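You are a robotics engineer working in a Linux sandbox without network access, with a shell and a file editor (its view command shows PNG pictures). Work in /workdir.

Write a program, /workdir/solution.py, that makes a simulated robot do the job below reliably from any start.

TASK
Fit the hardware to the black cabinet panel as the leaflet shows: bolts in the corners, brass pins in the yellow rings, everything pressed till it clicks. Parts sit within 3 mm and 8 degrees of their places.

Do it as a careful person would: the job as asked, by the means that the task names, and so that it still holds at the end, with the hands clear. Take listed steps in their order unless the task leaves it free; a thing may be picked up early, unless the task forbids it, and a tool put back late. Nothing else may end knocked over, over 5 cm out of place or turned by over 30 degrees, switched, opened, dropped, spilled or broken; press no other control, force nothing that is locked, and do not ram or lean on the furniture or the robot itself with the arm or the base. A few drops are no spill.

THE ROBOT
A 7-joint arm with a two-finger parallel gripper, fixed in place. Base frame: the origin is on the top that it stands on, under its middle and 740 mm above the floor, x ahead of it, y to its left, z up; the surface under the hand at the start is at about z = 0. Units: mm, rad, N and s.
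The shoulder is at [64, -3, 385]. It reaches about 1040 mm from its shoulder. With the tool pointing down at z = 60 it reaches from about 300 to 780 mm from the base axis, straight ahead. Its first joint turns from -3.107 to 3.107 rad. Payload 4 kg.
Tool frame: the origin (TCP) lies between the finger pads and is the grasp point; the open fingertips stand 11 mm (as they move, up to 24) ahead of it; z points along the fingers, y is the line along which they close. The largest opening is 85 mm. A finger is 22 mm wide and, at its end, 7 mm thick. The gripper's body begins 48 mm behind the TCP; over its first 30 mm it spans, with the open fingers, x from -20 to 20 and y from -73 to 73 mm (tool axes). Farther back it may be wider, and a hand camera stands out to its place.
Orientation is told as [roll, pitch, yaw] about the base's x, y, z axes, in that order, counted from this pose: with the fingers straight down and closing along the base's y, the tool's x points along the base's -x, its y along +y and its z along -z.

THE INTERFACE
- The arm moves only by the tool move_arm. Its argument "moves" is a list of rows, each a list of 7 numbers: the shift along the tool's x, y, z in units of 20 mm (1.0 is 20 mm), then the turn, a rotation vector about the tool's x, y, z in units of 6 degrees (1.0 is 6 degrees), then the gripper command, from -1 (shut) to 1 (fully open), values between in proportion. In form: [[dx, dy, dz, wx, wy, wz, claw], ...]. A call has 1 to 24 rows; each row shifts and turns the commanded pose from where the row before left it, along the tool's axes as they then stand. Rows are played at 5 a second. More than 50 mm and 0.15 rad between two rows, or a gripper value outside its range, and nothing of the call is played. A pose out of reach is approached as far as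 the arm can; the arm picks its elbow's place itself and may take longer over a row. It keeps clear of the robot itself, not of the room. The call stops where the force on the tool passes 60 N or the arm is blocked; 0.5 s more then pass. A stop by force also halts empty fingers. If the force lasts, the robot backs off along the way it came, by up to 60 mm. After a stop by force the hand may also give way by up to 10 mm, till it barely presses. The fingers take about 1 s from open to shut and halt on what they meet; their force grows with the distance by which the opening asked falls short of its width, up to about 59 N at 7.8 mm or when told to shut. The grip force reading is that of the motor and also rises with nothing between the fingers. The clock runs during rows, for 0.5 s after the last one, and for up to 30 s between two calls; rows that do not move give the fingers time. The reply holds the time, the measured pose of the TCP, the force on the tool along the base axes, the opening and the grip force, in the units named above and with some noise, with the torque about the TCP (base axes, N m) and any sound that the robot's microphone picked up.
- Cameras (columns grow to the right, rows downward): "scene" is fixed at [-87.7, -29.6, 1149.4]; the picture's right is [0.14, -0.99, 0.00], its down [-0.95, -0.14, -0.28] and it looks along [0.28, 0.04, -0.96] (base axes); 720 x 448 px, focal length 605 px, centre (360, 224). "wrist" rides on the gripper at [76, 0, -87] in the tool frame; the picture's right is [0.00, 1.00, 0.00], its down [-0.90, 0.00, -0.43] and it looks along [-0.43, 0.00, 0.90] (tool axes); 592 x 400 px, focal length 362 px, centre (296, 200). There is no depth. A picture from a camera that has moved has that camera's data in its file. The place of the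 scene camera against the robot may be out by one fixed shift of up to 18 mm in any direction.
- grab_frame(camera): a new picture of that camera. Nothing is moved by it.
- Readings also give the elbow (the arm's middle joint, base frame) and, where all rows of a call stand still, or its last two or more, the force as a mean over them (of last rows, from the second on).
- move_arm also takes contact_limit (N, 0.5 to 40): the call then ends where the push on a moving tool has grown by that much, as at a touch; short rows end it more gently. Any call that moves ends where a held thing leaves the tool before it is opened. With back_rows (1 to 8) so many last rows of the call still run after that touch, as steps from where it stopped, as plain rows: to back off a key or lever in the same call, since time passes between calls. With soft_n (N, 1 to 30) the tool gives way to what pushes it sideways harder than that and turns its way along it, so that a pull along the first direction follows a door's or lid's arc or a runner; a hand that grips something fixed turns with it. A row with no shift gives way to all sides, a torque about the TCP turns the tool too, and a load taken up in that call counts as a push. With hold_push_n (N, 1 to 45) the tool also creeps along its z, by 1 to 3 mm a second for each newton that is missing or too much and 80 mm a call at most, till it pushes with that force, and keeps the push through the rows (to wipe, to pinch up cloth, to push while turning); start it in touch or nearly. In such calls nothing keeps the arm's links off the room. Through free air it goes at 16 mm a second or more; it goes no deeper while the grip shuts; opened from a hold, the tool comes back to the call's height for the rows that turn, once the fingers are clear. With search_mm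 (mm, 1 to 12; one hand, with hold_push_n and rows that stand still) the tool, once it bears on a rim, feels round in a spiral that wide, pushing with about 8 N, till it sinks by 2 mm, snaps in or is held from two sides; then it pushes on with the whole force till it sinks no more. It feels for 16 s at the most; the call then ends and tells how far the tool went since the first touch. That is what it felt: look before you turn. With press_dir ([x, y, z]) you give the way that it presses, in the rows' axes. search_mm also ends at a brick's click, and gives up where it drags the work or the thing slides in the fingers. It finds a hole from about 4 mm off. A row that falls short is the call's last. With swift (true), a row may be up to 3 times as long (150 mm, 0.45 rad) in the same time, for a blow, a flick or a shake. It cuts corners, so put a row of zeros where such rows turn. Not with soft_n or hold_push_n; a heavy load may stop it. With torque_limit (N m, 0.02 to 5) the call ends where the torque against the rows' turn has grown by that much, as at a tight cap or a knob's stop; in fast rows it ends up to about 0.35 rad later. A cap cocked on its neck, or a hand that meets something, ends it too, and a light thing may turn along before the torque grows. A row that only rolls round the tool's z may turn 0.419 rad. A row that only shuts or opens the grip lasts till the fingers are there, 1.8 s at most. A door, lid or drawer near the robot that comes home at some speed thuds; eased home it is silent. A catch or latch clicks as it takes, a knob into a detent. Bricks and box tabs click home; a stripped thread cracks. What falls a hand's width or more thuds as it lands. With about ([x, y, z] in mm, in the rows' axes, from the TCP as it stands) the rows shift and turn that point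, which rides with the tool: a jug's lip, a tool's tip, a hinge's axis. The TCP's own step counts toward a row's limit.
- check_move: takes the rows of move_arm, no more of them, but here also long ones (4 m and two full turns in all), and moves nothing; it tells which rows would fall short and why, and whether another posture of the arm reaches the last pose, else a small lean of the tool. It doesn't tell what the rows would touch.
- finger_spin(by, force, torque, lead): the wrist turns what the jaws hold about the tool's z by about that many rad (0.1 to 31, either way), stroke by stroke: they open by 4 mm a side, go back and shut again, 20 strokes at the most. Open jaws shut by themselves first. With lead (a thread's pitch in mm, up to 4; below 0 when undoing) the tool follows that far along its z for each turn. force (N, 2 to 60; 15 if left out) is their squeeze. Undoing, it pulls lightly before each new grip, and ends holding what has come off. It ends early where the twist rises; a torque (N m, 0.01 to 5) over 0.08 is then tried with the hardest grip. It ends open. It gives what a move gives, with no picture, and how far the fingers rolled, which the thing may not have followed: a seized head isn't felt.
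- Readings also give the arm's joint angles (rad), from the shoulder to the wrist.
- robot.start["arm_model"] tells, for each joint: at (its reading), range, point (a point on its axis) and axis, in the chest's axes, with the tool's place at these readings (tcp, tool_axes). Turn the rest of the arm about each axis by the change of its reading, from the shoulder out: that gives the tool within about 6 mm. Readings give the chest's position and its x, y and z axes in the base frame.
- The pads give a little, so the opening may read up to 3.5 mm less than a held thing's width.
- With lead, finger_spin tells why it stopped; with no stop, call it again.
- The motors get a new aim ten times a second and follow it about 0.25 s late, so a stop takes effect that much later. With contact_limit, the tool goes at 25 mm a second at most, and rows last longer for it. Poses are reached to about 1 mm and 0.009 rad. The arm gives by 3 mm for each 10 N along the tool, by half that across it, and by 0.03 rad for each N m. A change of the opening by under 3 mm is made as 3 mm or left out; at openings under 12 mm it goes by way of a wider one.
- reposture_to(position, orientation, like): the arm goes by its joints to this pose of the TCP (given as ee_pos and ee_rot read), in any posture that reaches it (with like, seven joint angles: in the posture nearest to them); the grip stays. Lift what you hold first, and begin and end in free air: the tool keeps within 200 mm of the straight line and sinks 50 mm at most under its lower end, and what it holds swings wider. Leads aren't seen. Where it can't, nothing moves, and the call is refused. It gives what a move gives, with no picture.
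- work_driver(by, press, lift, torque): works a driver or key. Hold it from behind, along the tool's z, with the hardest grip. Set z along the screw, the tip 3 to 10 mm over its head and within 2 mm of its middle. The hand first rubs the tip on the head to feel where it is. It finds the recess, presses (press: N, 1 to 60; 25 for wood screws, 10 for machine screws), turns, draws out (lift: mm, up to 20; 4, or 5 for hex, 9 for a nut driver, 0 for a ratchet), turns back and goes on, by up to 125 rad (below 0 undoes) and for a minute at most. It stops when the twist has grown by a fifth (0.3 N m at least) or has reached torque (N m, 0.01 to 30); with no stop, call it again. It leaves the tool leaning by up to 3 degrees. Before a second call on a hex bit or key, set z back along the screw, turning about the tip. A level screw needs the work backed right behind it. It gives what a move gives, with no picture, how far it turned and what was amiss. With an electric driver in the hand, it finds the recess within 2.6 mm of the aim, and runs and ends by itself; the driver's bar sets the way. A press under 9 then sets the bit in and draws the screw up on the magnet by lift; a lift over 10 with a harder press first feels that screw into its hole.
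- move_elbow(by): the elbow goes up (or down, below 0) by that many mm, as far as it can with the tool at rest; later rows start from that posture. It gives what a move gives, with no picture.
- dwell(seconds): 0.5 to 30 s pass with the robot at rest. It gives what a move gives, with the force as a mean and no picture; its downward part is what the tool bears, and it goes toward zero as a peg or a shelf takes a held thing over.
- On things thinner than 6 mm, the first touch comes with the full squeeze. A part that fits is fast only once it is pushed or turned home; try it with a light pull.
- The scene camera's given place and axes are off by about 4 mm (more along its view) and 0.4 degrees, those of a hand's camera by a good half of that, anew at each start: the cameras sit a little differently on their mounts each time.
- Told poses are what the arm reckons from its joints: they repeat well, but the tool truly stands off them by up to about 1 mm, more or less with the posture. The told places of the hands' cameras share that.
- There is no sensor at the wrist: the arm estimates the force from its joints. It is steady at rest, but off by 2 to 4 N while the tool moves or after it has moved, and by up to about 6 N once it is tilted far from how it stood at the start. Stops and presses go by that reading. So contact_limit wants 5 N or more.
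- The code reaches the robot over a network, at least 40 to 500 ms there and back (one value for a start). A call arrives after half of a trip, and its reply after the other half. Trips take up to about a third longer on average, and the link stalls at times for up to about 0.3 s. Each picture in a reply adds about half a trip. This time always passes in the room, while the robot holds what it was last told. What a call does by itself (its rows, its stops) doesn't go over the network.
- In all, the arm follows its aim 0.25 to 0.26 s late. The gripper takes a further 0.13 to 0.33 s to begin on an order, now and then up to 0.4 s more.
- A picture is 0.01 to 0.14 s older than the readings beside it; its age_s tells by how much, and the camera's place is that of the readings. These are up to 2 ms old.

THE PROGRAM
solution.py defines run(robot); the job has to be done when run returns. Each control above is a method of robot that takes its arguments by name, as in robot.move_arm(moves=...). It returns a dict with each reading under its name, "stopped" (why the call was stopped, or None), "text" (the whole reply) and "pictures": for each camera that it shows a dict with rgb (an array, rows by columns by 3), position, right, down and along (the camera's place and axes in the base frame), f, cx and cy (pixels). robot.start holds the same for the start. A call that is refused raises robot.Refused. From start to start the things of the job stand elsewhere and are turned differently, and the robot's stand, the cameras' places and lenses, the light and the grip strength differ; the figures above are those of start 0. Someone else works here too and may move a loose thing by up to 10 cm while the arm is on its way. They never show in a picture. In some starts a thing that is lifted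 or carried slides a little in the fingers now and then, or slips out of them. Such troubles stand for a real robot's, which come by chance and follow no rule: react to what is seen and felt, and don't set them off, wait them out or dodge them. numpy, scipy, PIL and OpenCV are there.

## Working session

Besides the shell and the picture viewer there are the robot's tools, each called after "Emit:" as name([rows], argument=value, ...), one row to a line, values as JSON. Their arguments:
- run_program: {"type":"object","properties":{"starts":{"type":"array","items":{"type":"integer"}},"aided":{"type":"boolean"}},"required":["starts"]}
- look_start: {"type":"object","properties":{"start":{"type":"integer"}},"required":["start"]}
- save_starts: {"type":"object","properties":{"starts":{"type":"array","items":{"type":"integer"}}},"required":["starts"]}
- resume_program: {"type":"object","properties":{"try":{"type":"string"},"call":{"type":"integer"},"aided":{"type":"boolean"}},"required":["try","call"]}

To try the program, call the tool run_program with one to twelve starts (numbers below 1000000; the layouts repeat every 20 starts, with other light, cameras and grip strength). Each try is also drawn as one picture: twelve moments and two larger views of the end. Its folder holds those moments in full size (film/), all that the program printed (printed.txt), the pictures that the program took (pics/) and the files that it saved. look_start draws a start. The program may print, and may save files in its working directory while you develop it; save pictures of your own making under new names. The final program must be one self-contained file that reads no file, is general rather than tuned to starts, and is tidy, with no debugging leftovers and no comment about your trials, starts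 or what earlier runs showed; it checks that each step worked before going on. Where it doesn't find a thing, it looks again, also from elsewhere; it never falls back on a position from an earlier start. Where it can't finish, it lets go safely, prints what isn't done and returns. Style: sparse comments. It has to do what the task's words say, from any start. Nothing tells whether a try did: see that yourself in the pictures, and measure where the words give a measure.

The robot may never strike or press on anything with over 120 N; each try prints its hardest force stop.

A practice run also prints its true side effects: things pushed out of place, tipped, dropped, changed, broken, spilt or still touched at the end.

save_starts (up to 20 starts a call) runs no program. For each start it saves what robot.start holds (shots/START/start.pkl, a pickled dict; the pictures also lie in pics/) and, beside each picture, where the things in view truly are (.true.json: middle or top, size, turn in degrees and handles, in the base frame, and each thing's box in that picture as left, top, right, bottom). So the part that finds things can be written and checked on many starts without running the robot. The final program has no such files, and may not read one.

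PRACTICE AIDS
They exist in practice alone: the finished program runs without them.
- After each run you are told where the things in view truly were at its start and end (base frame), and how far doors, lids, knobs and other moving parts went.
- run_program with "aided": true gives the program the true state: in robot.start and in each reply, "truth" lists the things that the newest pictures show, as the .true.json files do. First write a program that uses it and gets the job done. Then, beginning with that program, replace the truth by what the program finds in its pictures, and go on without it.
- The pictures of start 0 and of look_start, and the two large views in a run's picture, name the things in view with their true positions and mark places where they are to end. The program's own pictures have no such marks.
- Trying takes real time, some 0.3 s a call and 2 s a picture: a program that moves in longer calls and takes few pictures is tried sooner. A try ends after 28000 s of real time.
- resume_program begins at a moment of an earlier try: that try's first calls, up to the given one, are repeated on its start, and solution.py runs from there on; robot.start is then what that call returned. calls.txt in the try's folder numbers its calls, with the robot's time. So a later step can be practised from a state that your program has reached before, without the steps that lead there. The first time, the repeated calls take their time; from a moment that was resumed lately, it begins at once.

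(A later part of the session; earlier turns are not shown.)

```bash
cd /workdir && cat src/i_find.py
```

```text
# ---------------------------------------------------------------- finding parts

SURE, CLOSE_ENOUGH, AT_HOME, DOUBTFUL = 0.45, 0.33, 0.28, 0.2


def ramp(x, low, high):
    return np.clip((x - low) / (high - low), 0, 1)


def colour_cast(views):
    """The panel's tint against its green, which is taken for the tint of the light."""
    spots = np.array([(x, y, PANEL) for x in range(-150, 151, 20) for y in range(-60, 41, 20)])
    seen = np.concatenate([sample(view.soft, view.project(spots))[view.sees(spots)] for view in views]) + 4
    return np.median(np.log(seen / seen[:, 1:2]), axis=0).astype(np.float32)


def colours(rgb, cast):
    """How pale, wooden, brassy and teal these pixels look."""
    r, g, b = np.moveaxis(rgb * np.exp(-cast * (1 - (rgb[..., 1:2] / 255) ** 2)), -1, 0)
    lit = ramp(g, 35, 65)
    pale = ramp(np.maximum(r, g) - b, 16 + 0.1 * g, 6 + 0.05 * g) * ramp(g - r, 12 + 0.2 * g, 6 + 0.12 * g) * lit
    wood = ramp(r - b, 12, 26) * ramp(r - g, 2, 10) * ramp(g, 50, 90) * ramp((g - b) / (g + 20), 0.5, 0.38)
    brass = ramp((g - b) / (g + 20), 0.22, 0.4) * ramp(r - g, -4, 6) * ramp(g, 25, 55)
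    teal = ramp(g - r, 12, 30) * ramp(b - r, 5, 20) * ramp(g - b, -15, -3)
    return np.stack([pale, wood, brass, teal], -1).astype(np.float32)


def standing_out(view, size):
    """How much brighter in red or darker in green each pixel is than what lies around it."""
    red, green = view.soft[..., 0], view.soft[..., 1]
    disk = cv2.getStructuringElement(cv2.MORPH_ELLIPSE, (size, size))
    brighter = cv2.morphologyEx(red, cv2.MORPH_TOPHAT, disk) / (red + 20)
    darker = cv2.morphologyEx(green, cv2.MORPH_BLACKHAT, disk) / (green + 20)
    return np.maximum(ramp(brighter, 0.02, 0.1), 0.6 * ramp(darker, 0.03, 0.1))


def furniture_edges(view):
    """The pixel places and normals of the furniture's edges in a view, with a tree of the places."""
    if view.furniture is None:
        _, _, uv, normals, _ = FIXED.edges(np.eye(4), view)
        uv, normals = np.vstack([uv, (0, 0)]), np.vstack([normals, (0, 0)])
        view.furniture = uv, normals, cKDTree(uv)
    return view.furniture


def support(shape, T, views, boxes=()):
    """How well the views show the shape's edges, from 0 to 1; those that the furniture explains count little."""
    screens = box_planes(boxes) if len(boxes) else None
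    offsets = np.arange(-7, 8) / 2
    total, count = 0.0, 1e-6
    for view in views:
        _, _, uv, normal, weight = shape.edges(T, view, screens)
        if len(uv):
            shown = (edge_peaks(view, uv, normal, offsets) * np.exp(-0.5 * (offsets / 0.8) ** 2)).max(axis=1)
            places, normals, tree = furniture_edges(view)
            distance, k = tree.query(uv, 3)
            known = ((distance < 6) & (np.abs(np.sum((places[k] - uv[:, None]) * normals[k], axis=2)) < 2.5)
                     & (np.abs(np.sum(normals[k] * normal[:, None], axis=2)) > 0.93)).any(axis=1)
            total += weight @ np.where(known, np.minimum(shown, 0.35), shown)
            count += weight.sum()
    return total / count


class Relief:
    """Edges and colours of several views, laid on a stack of levels over a patch of the table."""

    CELL, RISE, LEVELS, WAYS = 1.5, 4.0, 14, 6

    def __init__(self, views, cast, low, high):
        self.low = np.asarray(low, float) - 75
        self.size = w, h = tuple(int(n) for n in (np.asarray(high) + 75 - self.low) / self.CELL)
        self.maps = np.zeros((self.WAYS + 4, self.LEVELS, h, w), np.uint8)
        layers = [self.features(view, cast) for view in views]
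        for level in range(self.LEVELS):
            total = np.zeros((h, w, 12), np.float32)
            for view, groups in zip(views, layers):
                K = np.array([[view.f, 0, view.centre[0]], [0, view.f, view.centre[1]], [0, 0, 1]])
                corner = np.append(self.low, (level + 0.5) * self.RISE)
                H = K @ view.C[:3, :3].T @ np.column_stack([EX * self.CELL, EY * self.CELL, corner - view.eye])
                for k, group in enumerate(groups):
                    total[..., 4 * k:4 * k + 4] += cv2.warpPerspective(
                        group, H, (w, h), flags=cv2.INTER_LINEAR | cv2.WARP_INVERSE_MAP)
            self.maps[:, level] = np.moveaxis(255 * total[..., :10] / (total[..., 10:11] + 1e-3), -1, 0)
        x, y = np.meshgrid(np.arange(w), np.arange(h))
        self.places = np.dstack([x, y]) * self.CELL + self.low
        self.inside = ((self.places >= low) & (self.places <= np.asarray(high) - 2)).all(axis=2)
        self.ground = ground(self.places[::2, ::2]).repeat(2, axis=0).repeat(2, axis=1)[:h, :w]

    def features(self, view, cast):
        xx, xy, yy = cv2.split(view.tensor)
        middle = view.on_level(view.centre, BOARD)
        scale = view.f / np.linalg.norm(view.eye - middle)
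        maps = []
        uv, normals, _ = furniture_edges(view)
        for angle in np.arange(self.WAYS) * np.pi / self.WAYS:
            tx, ty = unit(view.project(middle + (np.cos(angle), np.sin(angle), 0)) - view.centre).tolist()
            across = np.maximum(2 * (xx * ty ** 2 - 2 * xy * tx * ty + yy * tx ** 2) - xx - yy, 0)
            new = np.ones_like(xx)
            u, v = np.round(uv[np.abs(normals @ (tx, ty)) < 0.55]).astype(int).T
            new[v, u] = 0.35
            maps.append(across ** 2 / ((xx + yy + 1e-6) * (xx + yy + 0.8)) * cv2.erode(new, np.ones((4, 4))))
        tints = colours(view.soft, cast)
        tints[..., WOOD] *= standing_out(view, int(8 * scale) * 2 + 1)
        if scale > 1.7:
            maps = [cv2.dilate(layer, cv2.getStructuringElement(cv2.MORPH_CROSS, (3, 3))) for layer in maps]
        u, v = np.meshgrid(np.arange(xx.shape[1]), np.arange(xx.shape[0]))
        ray = unit(view.on_level(np.dstack([u, v]), BOARD) - view.eye)
        weight = (view.free * ray[..., 2] ** 8).astype(np.float32)
        stack = np.dstack(maps + [tints, np.ones_like(xx), np.ones_like(xx)]) * weight[..., None]
        return [np.ascontiguousarray(stack[..., k:k + 4]) for k in (0, 4, 8)]

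    def leave_out(self, parts):
        free = self.inside.astype(np.uint8)
        for part in parts:
            for piece in part.kind.shape.pieces:
                outline = np.round((carry(part.T, piece)[:, :2] - self.low) / self.CELL).astype(np.int32)
                cv2.fillConvexPoly(free, cv2.convexHull(outline), 0)
        self.inside = free > 0

    def index(self, channel, points):
        x, y = np.round(points[..., :2] / self.CELL).astype(int).T
        level = np.clip(points[..., 2] // self.RISE, 0, self.LEVELS - 1).astype(int).T
        return (((channel.T * self.LEVELS + level) * self.size[1] + y) * self.size[0] + x).T

    def search(self, kind, lie, most):
        """The likeliest poses of a part that lies in a given way, as pairs of score and pose."""
        T = kind.resting(lie, 0, 0, 0, 0)
        edges, angles, skin = top_view(kind.shape, T)
        period = np.pi if np.allclose(np.abs(lie[2]).max(), 1, atol=1e-3) and kind.twin and (
            kind.round or abs(lie[2, 2]) > 0.9) else 2 * np.pi
        yaws = np.linspace(0, period, int(period * kind.shape.radius / 3.5) + 6, endpoint=False)
        spins = np.array([turn(EZ * yaw) for yaw in yaws]).transpose(0, 2, 1)
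        ways = np.round((angles + yaws[:, None]) * self.WAYS / np.pi).astype(int) % self.WAYS
        flat_maps, found = self.maps.ravel(), []
        reach = np.ones((int(kind.shape.radius / self.CELL) + 1,) * 2, np.uint8)
        for level in (TABLE, BOARD, RACK, PANEL):
            near = cv2.dilate((self.ground == level).astype(np.uint8), reach if level < RACK else None) > 0
            tint = self.maps[self.WAYS + kind.colour, min(int((level + skin[:, 2].mean()) // self.RISE), self.LEVELS - 1)]
            seeds = near & self.inside & (self.ground < level + 16) & (cv2.blur(tint, (4, 4)) > 70)
            seeds[::2, ::2] = seeds[1::2, 1::2] = False
            seeds = np.flatnonzero(seeds)
            best = np.zeros(len(seeds))
            best_yaw = np.zeros(len(seeds))
            for yaw, at_edges, at_skin in zip(yaws, self.index(ways, edges @ spins + EZ * level), self.index(
                    np.array(self.WAYS + kind.colour), skin @ spins + EZ * level)):
                k = np.nonzero(flat_maps[seeds + at_edges[::4, None]].mean(axis=0) > 50)[0]
                score = (flat_maps[seeds[k] + at_edges[:, None]].mean(axis=0) / 255
                         * np.sqrt(flat_maps[seeds[k] + at_skin[:, None]].mean(axis=0) / 255))
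                better = score > best[k]
                best[k[better]], best_yaw[k[better]] = score[better], yaw
            places = self.places.reshape(-1, 2)[seeds]
            for _ in range(most if len(seeds) else 0):
                k = np.argmax(best)
                if best[k] < 0.16:
                    break
                found.append((best[k], kind.resting(lie, *places[k], level, best_yaw[k])))
                best[np.linalg.norm(places - places[k], axis=1) < 0.5 * kind.shape.radius] = 0
        return found


def spread_evenly(weights, count):
    return np.searchsorted(np.cumsum(weights), (np.arange(count) + 0.5) / count * np.sum(weights))


def seen_skin(shape, T, eye, count):
    """Points on the faces that show toward the eye."""
    ray = unit(carry(inv(T), eye) - shape.skin)
    weight = shape.skin_areas * np.maximum(np.sum(shape.skin_normals * ray, axis=1), 0)
    weight *= 0.2 + np.maximum(shape.skin_normals @ T[2, :3], 0) ** 2
    k = np.nonzero(weight > 1e-6)[0]
    k = k[~hidden(shape.skin[k], carry(inv(T), eye), shape.planes, shape.starts)]
    return carry(T, shape.skin[k[spread_evenly(weight[k], count)]])


def top_view(shape, T):
    """Edge points with their directions and face points of a shape as seen from above."""
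    eye = np.array([0.0, 0.0, 2000.0])
    k, weight = shape.showing(carry(inv(T), eye))
    runs = shape.runs[k] @ T[:3, :3].T
    pick = spread_evenly(weight * np.linalg.norm(runs[:, :2], axis=1), 48)
    return carry(T, shape.points[k[pick]]), heading(runs[pick].T), seen_skin(shape, T, eye, 16)


def in_sight(points, view, screens):
    return view.sees(points) & ~hidden(points, view.eye, *box_planes(screens), slack=0.7)


def colour_match(kind, T, views, cast, screens):
    """How much of the part's face has its colour; a dowel also has to look the same along its length."""
    inside, ripple = [], []
    for view in views:
        points = seen_skin(kind.shape, T, view.eye, 30)
        inside.extend(colours(sample(view.soft, view.project(points)), cast)[in_sight(points, view, screens), kind.colour])
        if kind.colour == WOOD:
            facing = unit(carry(inv(T), view.eye) * (1, 1, 0)) * 3.9
            uv = view.project(carry(T, facing + np.outer(np.arange(0 if abs(T[2, 2]) > 0.5 else -8, 16, 1.5), EZ)))
            ripple.extend(np.abs(np.diff(np.log(sample(view.soft[..., 1], uv) + 10)))[view.shows(uv)[1:]])
    return float(np.mean(inside or [0]) * ramp(np.percentile(ripple or [0], 65), 0.1, 0.04))


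def lift_of(kind, T):
    """How far the part is from resting on the furniture: above it, or sunk into it if below 0."""
    points = carry(T, kind.shape.points[::3])
    near = FURNITURE[(np.abs(FURNITURE[:, :2, 3] - T[:2, 3]) < FURNITURE[:, 3, :2] + 100).all(axis=1)]
    out = np.abs(points[:, None] - near[:, :3, 3]) - near[:, 3, :3]
    return float(out.max(axis=2).min())


def nearest_rest(kind, T, within):
    """The pose of the part lying on level ground that is close to T, or None."""
    up, middle = T[2, :3], carry(T, kind.shape.middle)
    options = []
    for lie in kind.lies:
        for flip in (1, -1) if kind.twin else (1,):
            rest = lie[2] * (flip, flip, 1)
            if kind.round:
                rest = np.append(unit(up[:2] + 1e-9) * np.hypot(*rest[:2]), rest[2])
            options.append(rest)
    rest = max(options, key=lambda rest: rest @ up)
    if rest @ up < np.cos(within):
        return None
    R = T[:3, :3] @ turn(np.cross(rest, up) / np.sinc(np.arccos(min(rest @ up, 1)) / np.pi))
    low = middle[2] + ((kind.shape.corners - kind.shape.middle) @ R[2]).min()
    level = min((TABLE, BOARD, RACK, PANEL), key=lambda z: abs(z - low))
    T = kind.resting(R, *middle[:2], level, 0)
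    return T if abs(level - low) < 5 and abs(lift_of(kind, T)) < 1 else None


def examine(kind, guess, views, cast, others=(), reach=3.0):
    """The part as the views show it near a guess, with a score from 0 to 1."""
    screens = nearby(np.concatenate([FURNITURE, np.reshape(others, (-1, 4, 4))]), guess[:3, 3], kind.shape.radius + 50)
    level = stiffness((4, 4, 0.15), (0.006, 0.006, 0.3))
    T = fit(kind.shape, guess, views, stiffness(4, 0.25), screens, reach)
    score = support(kind.shape, T, views, screens) * (1 - 0.4 * ramp(abs(lift_of(kind, T)), 1.5, 6))
    for start in (T, guess) if kind.round else (T,):
        rest = nearest_rest(kind, start, 25 * DEG if kind.round else 6 * DEG)
        if rest is not None:
            rest = fit(kind.shape, rest, views, level, screens, reach if start is guess else 1.0)
            resting = support(kind.shape, rest, views, screens)
            if resting > score * (0.85 if kind.round else 0.95) and abs(lift_of(kind, rest)) < 1.5:
                T, score = rest, resting
    if T[2, 2] < -0.5 or (kind.round and abs(T[2, 2]) > 0.5):
        score *= 0.8
    return Part(kind, T, score * np.sqrt(colour_match(kind, T, views, cast, screens)))


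def best_views(views, point, count=3):
    around = point + CORNERS[::2] * 12
    seeing = [view for view in views if view.sees(around).mean() > 0.6]
    return sorted(seeing, key=lambda view: np.linalg.norm((view.eye - point) * (2, 2, 1)))[:count]


def overlap(part, others):
    """Whether the part takes up the room of another."""
    return any(np.linalg.norm(part.middle - other.middle) < part.kind.shape.radius + other.kind.shape.radius
               and clearance(part.boxes, other.boxes) < -2.5 for other in others)


def at_home(kind, home, views, cast):
    views = best_views(views, carry(home, kind.shape.middle))
    if not views:
        return Part(kind, home)
    screens = nearby(FURNITURE, home[:3, 3], kind.shape.radius + 50)
    T = fit(kind.shape, home, views, stiffness((1, 1, 0.5), 0.03), screens, 1.5)
    colour = colour_match(kind, T, views, cast, screens)
    return Part(kind, T, support(kind.shape, T, views, screens) * np.sqrt(colour))


def polish(part, views, cast, others=(), tries=14):
    """The best fit near a part, also with the part turned end for end or tipped another way."""
    kind, dice = part.kind, np.random.default_rng(0)
    for n in range(tries + 6):
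        middle, R = part.middle, part.T[:3, :3]
        if n < 6:
            R = (turn(EZ * np.pi), turn(R[:, 1] * np.pi))[n % 2] @ R
            middle = middle + R[:, 2] * (0, 4, -4)[n // 2]
        else:
            R, middle = turn(dice.normal(0, 0.2, 3)) @ R, middle + dice.normal(0, 1.5, 3)
        rival = examine(kind, pose(middle - R @ kind.shape.middle, R), views, cast, others)
        if rival.score > part.score + 0.005:
            part = rival
    return part


def discover(views, cast, low, high, wanted, known, refuted=()):
    """The likeliest parts on a patch of the table, up to a wanted count of each kind, beside the known ones."""
    found, relief = [], None

    def short(kind):
        return wanted.get(kind, 0) - sum(part.kind is kind for part in found)

    def new(part):
        return not overlap(part, known + found) and not any(
            other.kind is part.kind and np.linalg.norm(other.middle - part.middle) < 10 for other in refuted)

    def accept(candidates, least):
        for part in sorted(candidates, key=lambda part: -part.score):
            if part.score > least and short(part.kind) > 0 and new(part):
                found.append(part)

    kinds = sorted(wanted, key=lambda kind: -kind.shape.radius)
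    accept([at_home(kind, home, views, cast) for kind in kinds for home in kind.homes
            if (home[:2, 3] > low).all() and (home[:2, 3] < high).all()], AT_HOME)
    candidates = []
    for unusual in (False, True):
        for kind in (kind for kind in kinds if short(kind) > 0):
            relief = relief or Relief(views, cast, low, high)
            relief.leave_out(known + found)
            guesses = [guess for lie in (kind.all_lies if unusual else kind.lies) for guess in relief.search(kind, lie, 30)]
            guesses = [(T, best_views(views, carry(T, kind.shape.middle))) for _, T in varied(kind, guesses, 50)]
            rough = [(examine(kind, T, seeing, cast), seeing) for T, seeing in guesses if seeing]
            fine = []
            for part, seeing in sorted(rough, key=lambda pair: -pair[0].score):
                if part.score > 0.12 and len(fine) < short(kind) + 2 and new(part) and not overlap(part, fine):
                    fine.append(polish(part, seeing, cast))
            candidates += fine
            accept(candidates, SURE)
    accept(candidates, DOUBTFUL)
    return found


def varied(kind, guesses, count):
    """The best guesses, with no more than a few on one spot."""
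    kept, middles = [], np.zeros((0, 3))
    for score, T in sorted(guesses, key=lambda guess: -guess[0]):
        middle = carry(T, kind.shape.middle)
        if np.sum(np.linalg.norm(middles - middle, axis=1) < kind.shape.radius) < 8 and len(kept) < count:
            kept.append((score, T))
            middles = np.vstack([middles, middle])
    return kept
```

```bash
cd /workdir && cat src/d_view.py src/e_panel.py src/f_shape.py
```

```text
# ---------------------------------------------------------------- pictures

CORNERS = np.array(list(itertools.product((-1.0, 1.0), repeat=3)))


def corners_of(boxes):
    return (CORNERS * boxes[:, None, 3, :3]) @ boxes[:, :3, :3].transpose(0, 2, 1) + boxes[:, None, :3, 3]


def sample(image, uv):
    """Bilinear values of an image at any array of pixel places."""
    uv = np.asarray(uv, np.float32)
    rows = uv.reshape(-1, uv.shape[-2], 2)
    parts = [cv2.remap(image, rows[i:i + 30000], None, cv2.INTER_LINEAR, borderMode=cv2.BORDER_REPLICATE)
             for i in range(0, len(rows), 30000)]
    return np.concatenate(parts).reshape(uv.shape[:-1] + image.shape[2:])


class View:
    """A wrist picture with the camera's pose and the pixels that the fingers leave free."""

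    def __init__(self, picture, gap):
        self.rgb = np.asarray(picture["rgb"], np.float32)
        axes = np.array([picture["right"], picture["down"], picture["along"]], float).T
        self.told = pose(picture["position"], Rotation.from_matrix(axes).as_matrix())
        self.f = float(picture["f"])
        self.centre = np.array([picture["cx"], picture["cy"]]) - 0.5
        self.gap = gap
        self.soft = cv2.GaussianBlur(self.rgb, (0, 0), 0.6)
        light = self.soft.mean(axis=2)
        red, green, blue = cv2.split(cv2.GaussianBlur(self.rgb, (0, 0), 0.8))
        tones = np.dstack([light, 1.5 * (red - green), 1.5 * (green - blue)])
        dx, dy = (cv2.Scharr(tones, -1, *order) / 32 for order in ((1, 0), (0, 1)))
        tensor = np.dstack([(dx * dx).sum(axis=2), (dx * dy).sum(axis=2), (dy * dy).sum(axis=2)])
        grain = np.sqrt(np.percentile(tensor[::3, ::3, 0] + tensor[::3, ::3, 2], 40))
        self.tensor = tensor / (2.0 * grain + 0.025 * cv2.GaussianBlur(light, (0, 0), 3))[..., None] ** 2
        self.settle(np.eye(4), np.eye(4))

    def settle(self, frame, mount):
        """Takes the camera's pose into the given frame, corrected for how it sits on its mount."""
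        self.C = CAMERA @ mount
        free = np.full(self.rgb.shape[:2], 255, np.uint8)
        for box in corners_of(np.concatenate([finger_boxes(self.gap), body_boxes(self.gap)[:2]])):
            self.paint(free, box, 0)
        free = cv2.erode(free, np.ones((7, 7) if self.gap > 70 else (3, 3), np.uint8), borderValue=0)
        self.free = free > 0
        self.C = inv(frame) @ self.told @ mount
        self.furniture = None
        return self

    def ignore(self, boxes):
        """Leaves out the pixels that show these boxes."""
        free = self.free.astype(np.uint8)
        for box in corners_of(boxes):
            ahead = (box - self.eye) @ self.C[:3, 2] - 10
            cuts = [(box[i] * ahead[j] - box[j] * ahead[i]) / (ahead[j] - ahead[i])
                    for i in range(8) for j in range(8) if ahead[i] > 0 > ahead[j]]
            if ahead.max() > 0:
                self.paint(free, np.array([*box[ahead > 0], *cuts]), 0)
        self.free = free > 0
        return self

    @property
    def eye(self):
        return self.C[:3, 3]

    def project(self, points):
        p = (np.asarray(points, float) - self.C[:3, 3]) @ self.C[:3, :3]
        return p[..., :2] * (self.f / np.maximum(p[..., 2:], 5.0)) + self.centre

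    def on_level(self, uv, z):
        """Where the rays through these pixels meet the level z."""
        d = (np.asarray(uv, float) - self.centre) / self.f @ self.C[:3, :2].T + self.C[:3, 2]
        return self.eye + d * ((z - self.eye[2]) / np.minimum(d[..., 2:], -1e-3))

    def shows(self, uv):
        u, v = np.moveaxis(np.clip(np.round(uv), 0, np.array(self.free.shape[::-1]) - 1).astype(int), -1, 0)
        return self.free[v, u]

    def sees(self, points):
        return self.shows(self.project(points))

    def paint(self, image, points, value):
        uv = np.clip(self.project(points), -5000, 5000)
        cv2.fillConvexPoly(image, cv2.convexHull(np.round(uv * 8).astype(np.int32)), value, shift=3)


# ---------------------------------------------------------------- the panel
# From here on places are in the panel's frame: its middle, x to the right, y toward the groove.

TABLE, BOARD, RACK, PANEL = 0.0, 15.0, 27.0, 33.0
HOLES = np.array([(x, y, 2.5) for y in (-93, 66) for x in (-64, -32, 0, 32, 64)]
                 + [(x, -93, 4) for x in (-138, -106, 106, 138)]
                 + [(x, y, 4) for x in (-189, 189) for y in (-92, -40, 20, 72)]
                 + [(x, 98, 2.5) for x in (-118, -102, 47, 63)] + [(135, 50, 5), (135, 82, 5)], float)
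HOLE_TOPS = np.column_stack([HOLES[:, :2], np.full(len(HOLES), PANEL)])


def hole_spots(view):
    """Places on the panel's level where a small warm spot lies on a dark ground."""
    rgb = view.rgb
    scale = view.f / (view.eye[2] - PANEL)
    warm = cv2.GaussianBlur(rgb[..., 0] - rgb[..., 2], (0, 0), 2.8 * scale)
    size = int(13 * scale) * 2 + 1
    ground = cv2.medianBlur(rgb.astype(np.uint8), size).astype(np.float32)
    rise = warm - (ground[..., 0] - ground[..., 2])
    dull = (np.abs(ground[..., 0] - ground[..., 2]) < 0.2 * ground[..., 1] + 4) & (ground[..., 1] < 170)
    peak = (rise == cv2.dilate(rise, np.ones((size // 2, size // 2)))) & dull & view.free & (rise > 3)
    v, u = np.nonzero(peak)
    keep = np.argsort(-rise[v, u])[:70]
    return view.on_level(np.column_stack([u, v])[keep], PANEL)[:, :2] if len(keep) else np.zeros((0, 2))


def match_panel(view):
    """The panel's frame from the pattern of its holes, or None."""
    spots, holes = hole_spots(view) @ (1, 1j), HOLES[:, :2] @ (1, 1j)
    if len(spots) < 12:
        return None
    i, j = np.triu_indices(len(spots), 1)
    seen, known = spots[j] - spots[i], holes[None] - holes[:, None]
    k, a, b = np.nonzero((np.abs(np.abs(seen)[:, None, None] - np.abs(known)) < 3) & (np.abs(known) > 120))
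    if not len(k):
        return None
    spin = seen[k] / known[a, b]
    spin /= np.abs(spin)
    origin = (spots[i[k]] + spots[j[k]] - spin * (holes[a] + holes[b])) / 2
    guess = origin[:, None] + spin[:, None] * holes
    miss, nearest = cKDTree(np.column_stack([spots.real, spots.imag])).query(
        np.stack([guess.real, guess.imag], -1), distance_upper_bound=5)
    score = np.clip(1 - (miss / 5) ** 2, 0, 1).sum(axis=1)
    best = np.argmax(score)
    hit = np.isfinite(miss[best])
    rivals = score[np.abs(guess - guess[best]).max(axis=1) > 20]
    if hit.sum() < 14 or score[best] < rivals.max(initial=0) + 3:
        return None
    p, q = holes[hit], spots[nearest[best, hit]]
    yaw = np.angle(np.sum((q - q.mean()) * np.conj(p - p.mean())))
    origin = q.mean() - np.exp(1j * yaw) * p.mean()
    return flat(origin.real, origin.imag, 0, yaw)


def find_holes(view, reach):
    """Indices and pixel places of the open holes whose light rims show within reach of their places."""
    angles = np.arange(24) * np.pi / 12
    ring = np.column_stack([np.cos(angles), np.sin(angles), 0 * angles])
    grid = np.arange(-reach, reach + 0.01, 0.5)
    shifts = np.array([(x, y, 0) for x in grid for y in grid])
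    light = view.soft[..., 0]
    found, places = [], []
    for k, (top, radius) in enumerate(zip(HOLE_TOPS, HOLES[:, 2])):
        ray = view.eye - top
        pixel = np.linalg.norm(ray) / view.f
        if ray[2] < 0.45 * np.linalg.norm(ray) or not view.sees(top + ring * (radius + 3)).all():
            continue
        rim, outer, inner = (sample(light, view.project(top + shifts[:, None] + ring * r))
                             for r in (radius + 0.8, radius + 2.2 + pixel, radius * 0.35))
        fit = np.clip(rim - outer, -30, 30).mean(axis=1) + 0.3 * np.clip(rim - inner, -60, 60).mean(axis=1)
        if fit.max() < 12 or inner[np.argmax(fit)].mean() > 1.1 * outer[np.argmax(fit)].mean():
            continue
        middle = top + shifts[np.argmax(fit)]
        radii = radius + 1.3 + np.linspace(-1, 1, 21) * (0.6 + 1.2 * pixel)
        fall = -np.diff(sample(light, view.project(middle + ring[:, None] * radii[:, None])), axis=1)
        strength = fall.max(axis=1)
        weight = np.clip(fall - 0.5 * strength[:, None], 0, None)
        edge = weight @ (radii[1:] + radii[:-1]) / 2 / (weight.sum(axis=1) + 1e-6)
        A = np.column_stack([ring[:, :2], np.ones(24)])
        w = np.clip(strength / max(np.median(strength), 1e-3), 0, 1)
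        for _ in range(3):
            x = np.linalg.lstsq(A * w[:, None], edge * w, rcond=None)[0]
            off = np.abs(A @ x - edge)
            w = w / np.sqrt(1 + (off / (0.5 * pixel)) ** 2)
        if np.percentile(off, 75) < 0.1 + 0.3 * pixel and abs(x[2] - radius - 1.3) < 0.5 + 0.6 * pixel:
            found.append(k)
            places.append(view.project(middle + (x[0], x[1], 0)))
    return np.array(found, int), np.reshape(places, (-1, 2))


def calibrate(views, frame):
    """The panel's frame and the camera's seat on its mount that fit the holes in all views."""
    mount = np.eye(4)
    for reach in (7, 2):
        sights = [(view, *find_holes(view.settle(frame, mount), reach)) for view in views]
        sights = [s for s in sights if len(s[1]) >= 4]

        def unpack(x):
            return flat(x[0], x[1], x[2], x[3] / 200) @ frame, pose(x[4:7], turn(x[7:10] / 200))

        def misses(x):
            P, M = unpack(x)
            out = [x[2:3] / 0.5, x[4:7] / 8, x[7:10] / 2.5, x[10:] / 0.4]
            for (view, found, places), slack in zip(sights, x[10:].reshape(-1, 6)):
                view.C = nudged(inv(P) @ view.told @ M, slack * (1, 1, 1, 1e-3, 1e-3, 1e-3))
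                out.append((view.project(HOLE_TOPS[found]) - places).ravel() / 0.3)
            return np.concatenate(out)

        if len(sights) < 3:
            raise Trouble("too few holes are seen")
        frame, mount = unpack(least_squares(misses, np.zeros(10 + 6 * len(sights)), loss="soft_l1", max_nfev=20).x)
    return frame, mount


# ---------------------------------------------------------------- shapes

def slab(x0, x1, y0, y1, z0, z1, bevel=0.0):
    """The corners of a box whose top edges may be bevelled."""
    levels = [(z0, 0), (z1 - bevel, 0), (z1, bevel)] if bevel else [(z0, 0), (z1, 0)]
    return np.array([(x, y, z) for z, b in levels for x in (x0 + b, x1 - b) for y in (y0 + b, y1 - b)], float)


def turned(x, y, *profile, sides=16):
    """The corners of an upright round body, from pairs of height and radius."""
    angles = (np.arange(sides) + 0.5) * 2 * np.pi / sides
    return np.array([(x + r * np.cos(a), y + r * np.sin(a), z) for z, r in profile for a in angles])


def prism(outline, z0, z1):
    return np.array([(x, y, z) for z in (z0, z1) for x, y in outline], float)


def box_planes(boxes):
    normals = np.concatenate([boxes[:, :3, :3], -boxes[:, :3, :3]], axis=2).transpose(0, 2, 1)
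    offsets = -np.einsum("bfi,bi->bf", normals, boxes[:, :3, 3]) - np.tile(boxes[:, 3, :3], 2)
    return np.dstack([normals, offsets]).reshape(-1, 4), np.arange(len(boxes)) * 6


def hidden(points, eye, planes, starts, slack=0.15):
    """Whether the lines from the points to the eye pass through one of some convex bodies."""
    if not len(planes) or not len(points):
        return np.zeros(len(points), bool)
    a = planes[:, :3] @ points.T + planes[:, 3:] + slack
    b = (planes[:, :3] @ eye + planes[:, 3] + slack)[:, None] - a
    t = -a / np.where(np.abs(b) < 1e-9, 1e-9, b)
    enter = np.maximum.reduceat(np.where(b < -1e-9, t, 0), starts)
    leave = np.minimum.reduceat(np.where(b < -1e-9, 1, t), starts)
    return (np.maximum(enter, 0) < np.minimum(leave, 1)).any(axis=0)


class Shape:
    """A body of convex pieces, with flat marks on it, as points along its edges and on its faces."""

    def __init__(self, pieces, marks=(), spacing=1.6):
        self.pieces = list(pieces)
        self.corners = np.concatenate(self.pieces)
        self.middle = (self.corners.min(axis=0) + self.corners.max(axis=0)) / 2
        self.radius = np.linalg.norm(self.corners - self.middle, axis=1).max()
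        self.boxes = np.array([block(*np.column_stack([p.min(axis=0), p.max(axis=0)]).ravel()) for p in self.pieces])
        planes, edges, skin, first = [], [], [], 0
        for points in self.pieces:
            hull = ConvexHull(points)
            planes.append(np.unique(hull.equations.round(5), axis=0))
            for f, (corners, neighbours) in enumerate(zip(hull.simplices, hull.neighbors)):
                n, (a, b, c) = hull.equations[f, :3], points[corners]
                skin += [((u * a + v * b + (1 - u - v) * c), n, np.linalg.norm(np.cross(b - a, c - a)))
                         for u, v in ((0.2, 0.2), (0.6, 0.2), (0.2, 0.6))]
                for k, g in enumerate(neighbours):
                    if g > f and n @ hull.equations[g, :3] < 0.9999:
                        edges.append((*(first + np.delete(corners, k)), n, hull.equations[g, :3], False))
            first += len(points)
        for outline, normal in marks:
            n = len(outline)
            edges += [(first + k, first + (k + 1) % n, np.array(normal), np.array(normal), True) for k in range(n)]
            first += n
        self.planes, self.starts = np.concatenate(planes), np.cumsum([0] + [len(p) for p in planes[:-1]])
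        self.skin, self.skin_normals, self.skin_areas = (np.array(column) for column in zip(*skin))
        nodes = np.concatenate([self.corners] + [outline for outline, _ in marks])
        i, j, one, other, drawn = (np.array(column) for column in zip(*edges))
        length = np.linalg.norm(nodes[j] - nodes[i], axis=1)
        count = np.ceil(length / spacing).astype(int)
        e = np.repeat(np.arange(len(i)), count)
        t = np.concatenate([(np.arange(n) + 0.5) / n for n in count])[:, None]
        self.points, self.runs = nodes[i[e]] * (1 - t) + nodes[j[e]] * t, (nodes[j] - nodes[i])[e] / count[e, None]
        self.one, self.other = one[e], other[e]
        bend = np.sum(self.one * self.other, axis=1)
        self.crease = np.where(drawn[e], 0.7, np.where(bend < 0.3, 0.8, np.where(bend < 0.85, 0.3, 0.0)))
        self.links = i[e], j[e], t

    def showing(self, eye):
        """The indices and weights of the edge points that show toward an eye in the shape's own frame."""
        ray = eye - self.points
        a, b = np.sum(self.one * ray, axis=1) > 0, np.sum(self.other * ray, axis=1) > 0
        weight = np.where(a != b, 1.0, self.crease * a)
        k = np.nonzero(weight)[0]
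        k = k[~hidden(self.points[k], eye, self.planes, self.starts)]
        return k, weight[k]

    def edges(self, T, view, screens=None):
        """The edge points that a view shows: index, place, pixel, normal in the picture and weight."""
        k, weight = self.showing(carry(inv(T), view.eye))
        p = carry(T, self.points[k])
        if screens is not None:
            keep = ~hidden(p, view.eye, *screens, slack=0.7)
            k, p, weight = k[keep], p[keep], weight[keep]
        uv = view.project(p)
        run = view.project(p + self.runs[k] @ T[:3, :3].T) - uv
        length = np.linalg.norm(run, axis=1) + 1e-9
        keep = view.shows(uv)
        normal = run[:, ::-1] * (-1, 1) / length[:, None]
        return k[keep], p[keep], uv[keep], normal[keep], (weight * length)[keep]


def edge_peaks(view, uv, normal, offsets):
    """How clearly an edge crosses each normal at each offset, from 0 to 1."""
    J = sample(view.tensor, uv[:, None] + normal[:, None] * offsets[:, None])
    nx, ny = normal.T[..., None]
    across = J[..., 0] * nx ** 2 + 2 * J[..., 1] * nx * ny + J[..., 2] * ny ** 2
    strength = np.sqrt(np.maximum(2 * across - J[..., 0] - J[..., 2], 0))
    top = ndimage.maximum_filter1d(strength, 5, axis=1) + 1e-6
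    return (strength / top) ** 4 * top ** 2 / (top ** 2 + 1)


def stiffness(shifts, turns, axes=np.eye(3)):
    """How firmly a guess is trusted, from its spread along and about three axes."""
    S = np.zeros((6, 6))
    S[:3, :3] = axes / np.square(np.ones(3) * shifts) @ axes.T
    S[3:, 3:] = axes / np.square(np.ones(3) * turns) @ axes.T
    return S


def fit(shape, guess, views, trust, boxes=(), reach=3.0):
    """The pose near the guess at which the shape's edges lie on those in the views."""
    screens = box_planes(boxes) if len(boxes) else None
    pivot = pose(shape.middle)
    start = T = guess @ pivot
    scales = [view.f / np.linalg.norm(view.eye - T[:3, 3]) for view in views]
    spread = max(reach * np.mean(scales) / 2, 0.8)
    while True:
        offsets = np.arange(-np.ceil(5 * spread + 3), np.ceil(5 * spread + 3) + 1) / 2
        rows = []
        for view in views:
            _, p, uv, normal, weight = shape.edges(T @ inv(pivot), view, screens)
            if len(p):
                depth = (p - view.eye) @ view.C[:3, 2]
                g = np.column_stack([normal * view.f, -np.sum(normal * (uv - view.centre), axis=1)])
                g = g @ view.C[:3, :3].T / depth[:, None]
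                rows.append((np.hstack([g, np.cross(p - T[:3, 3], g)]), edge_peaks(view, uv, normal, offsets), weight))
        if not rows:
            return guess
        J, peaks, weight = (np.concatenate(column) for column in zip(*rows))
        strayed = np.concatenate([T[:3, 3] - start[:3, 3], turn_of(T[:3, :3] @ start[:3, :3].T)])
        step = np.zeros(6)
        for _ in range(6):
            pull = peaks * np.exp(-0.5 * ((offsets - (J @ step)[:, None]) / spread) ** 2)
            mass = pull.sum(axis=1) + 1e-9
            w = weight * mass / (mass + 0.6) / (8 * spread ** 2)
            step = np.linalg.solve((J.T * w) @ J + trust, (J.T * w) @ (pull @ offsets / mass) - trust @ strayed)
        T = nudged(T, step)
        if spread <= 0.8:
            return T @ inv(pivot)
        spread = max(spread * 0.6, 0.8)
```

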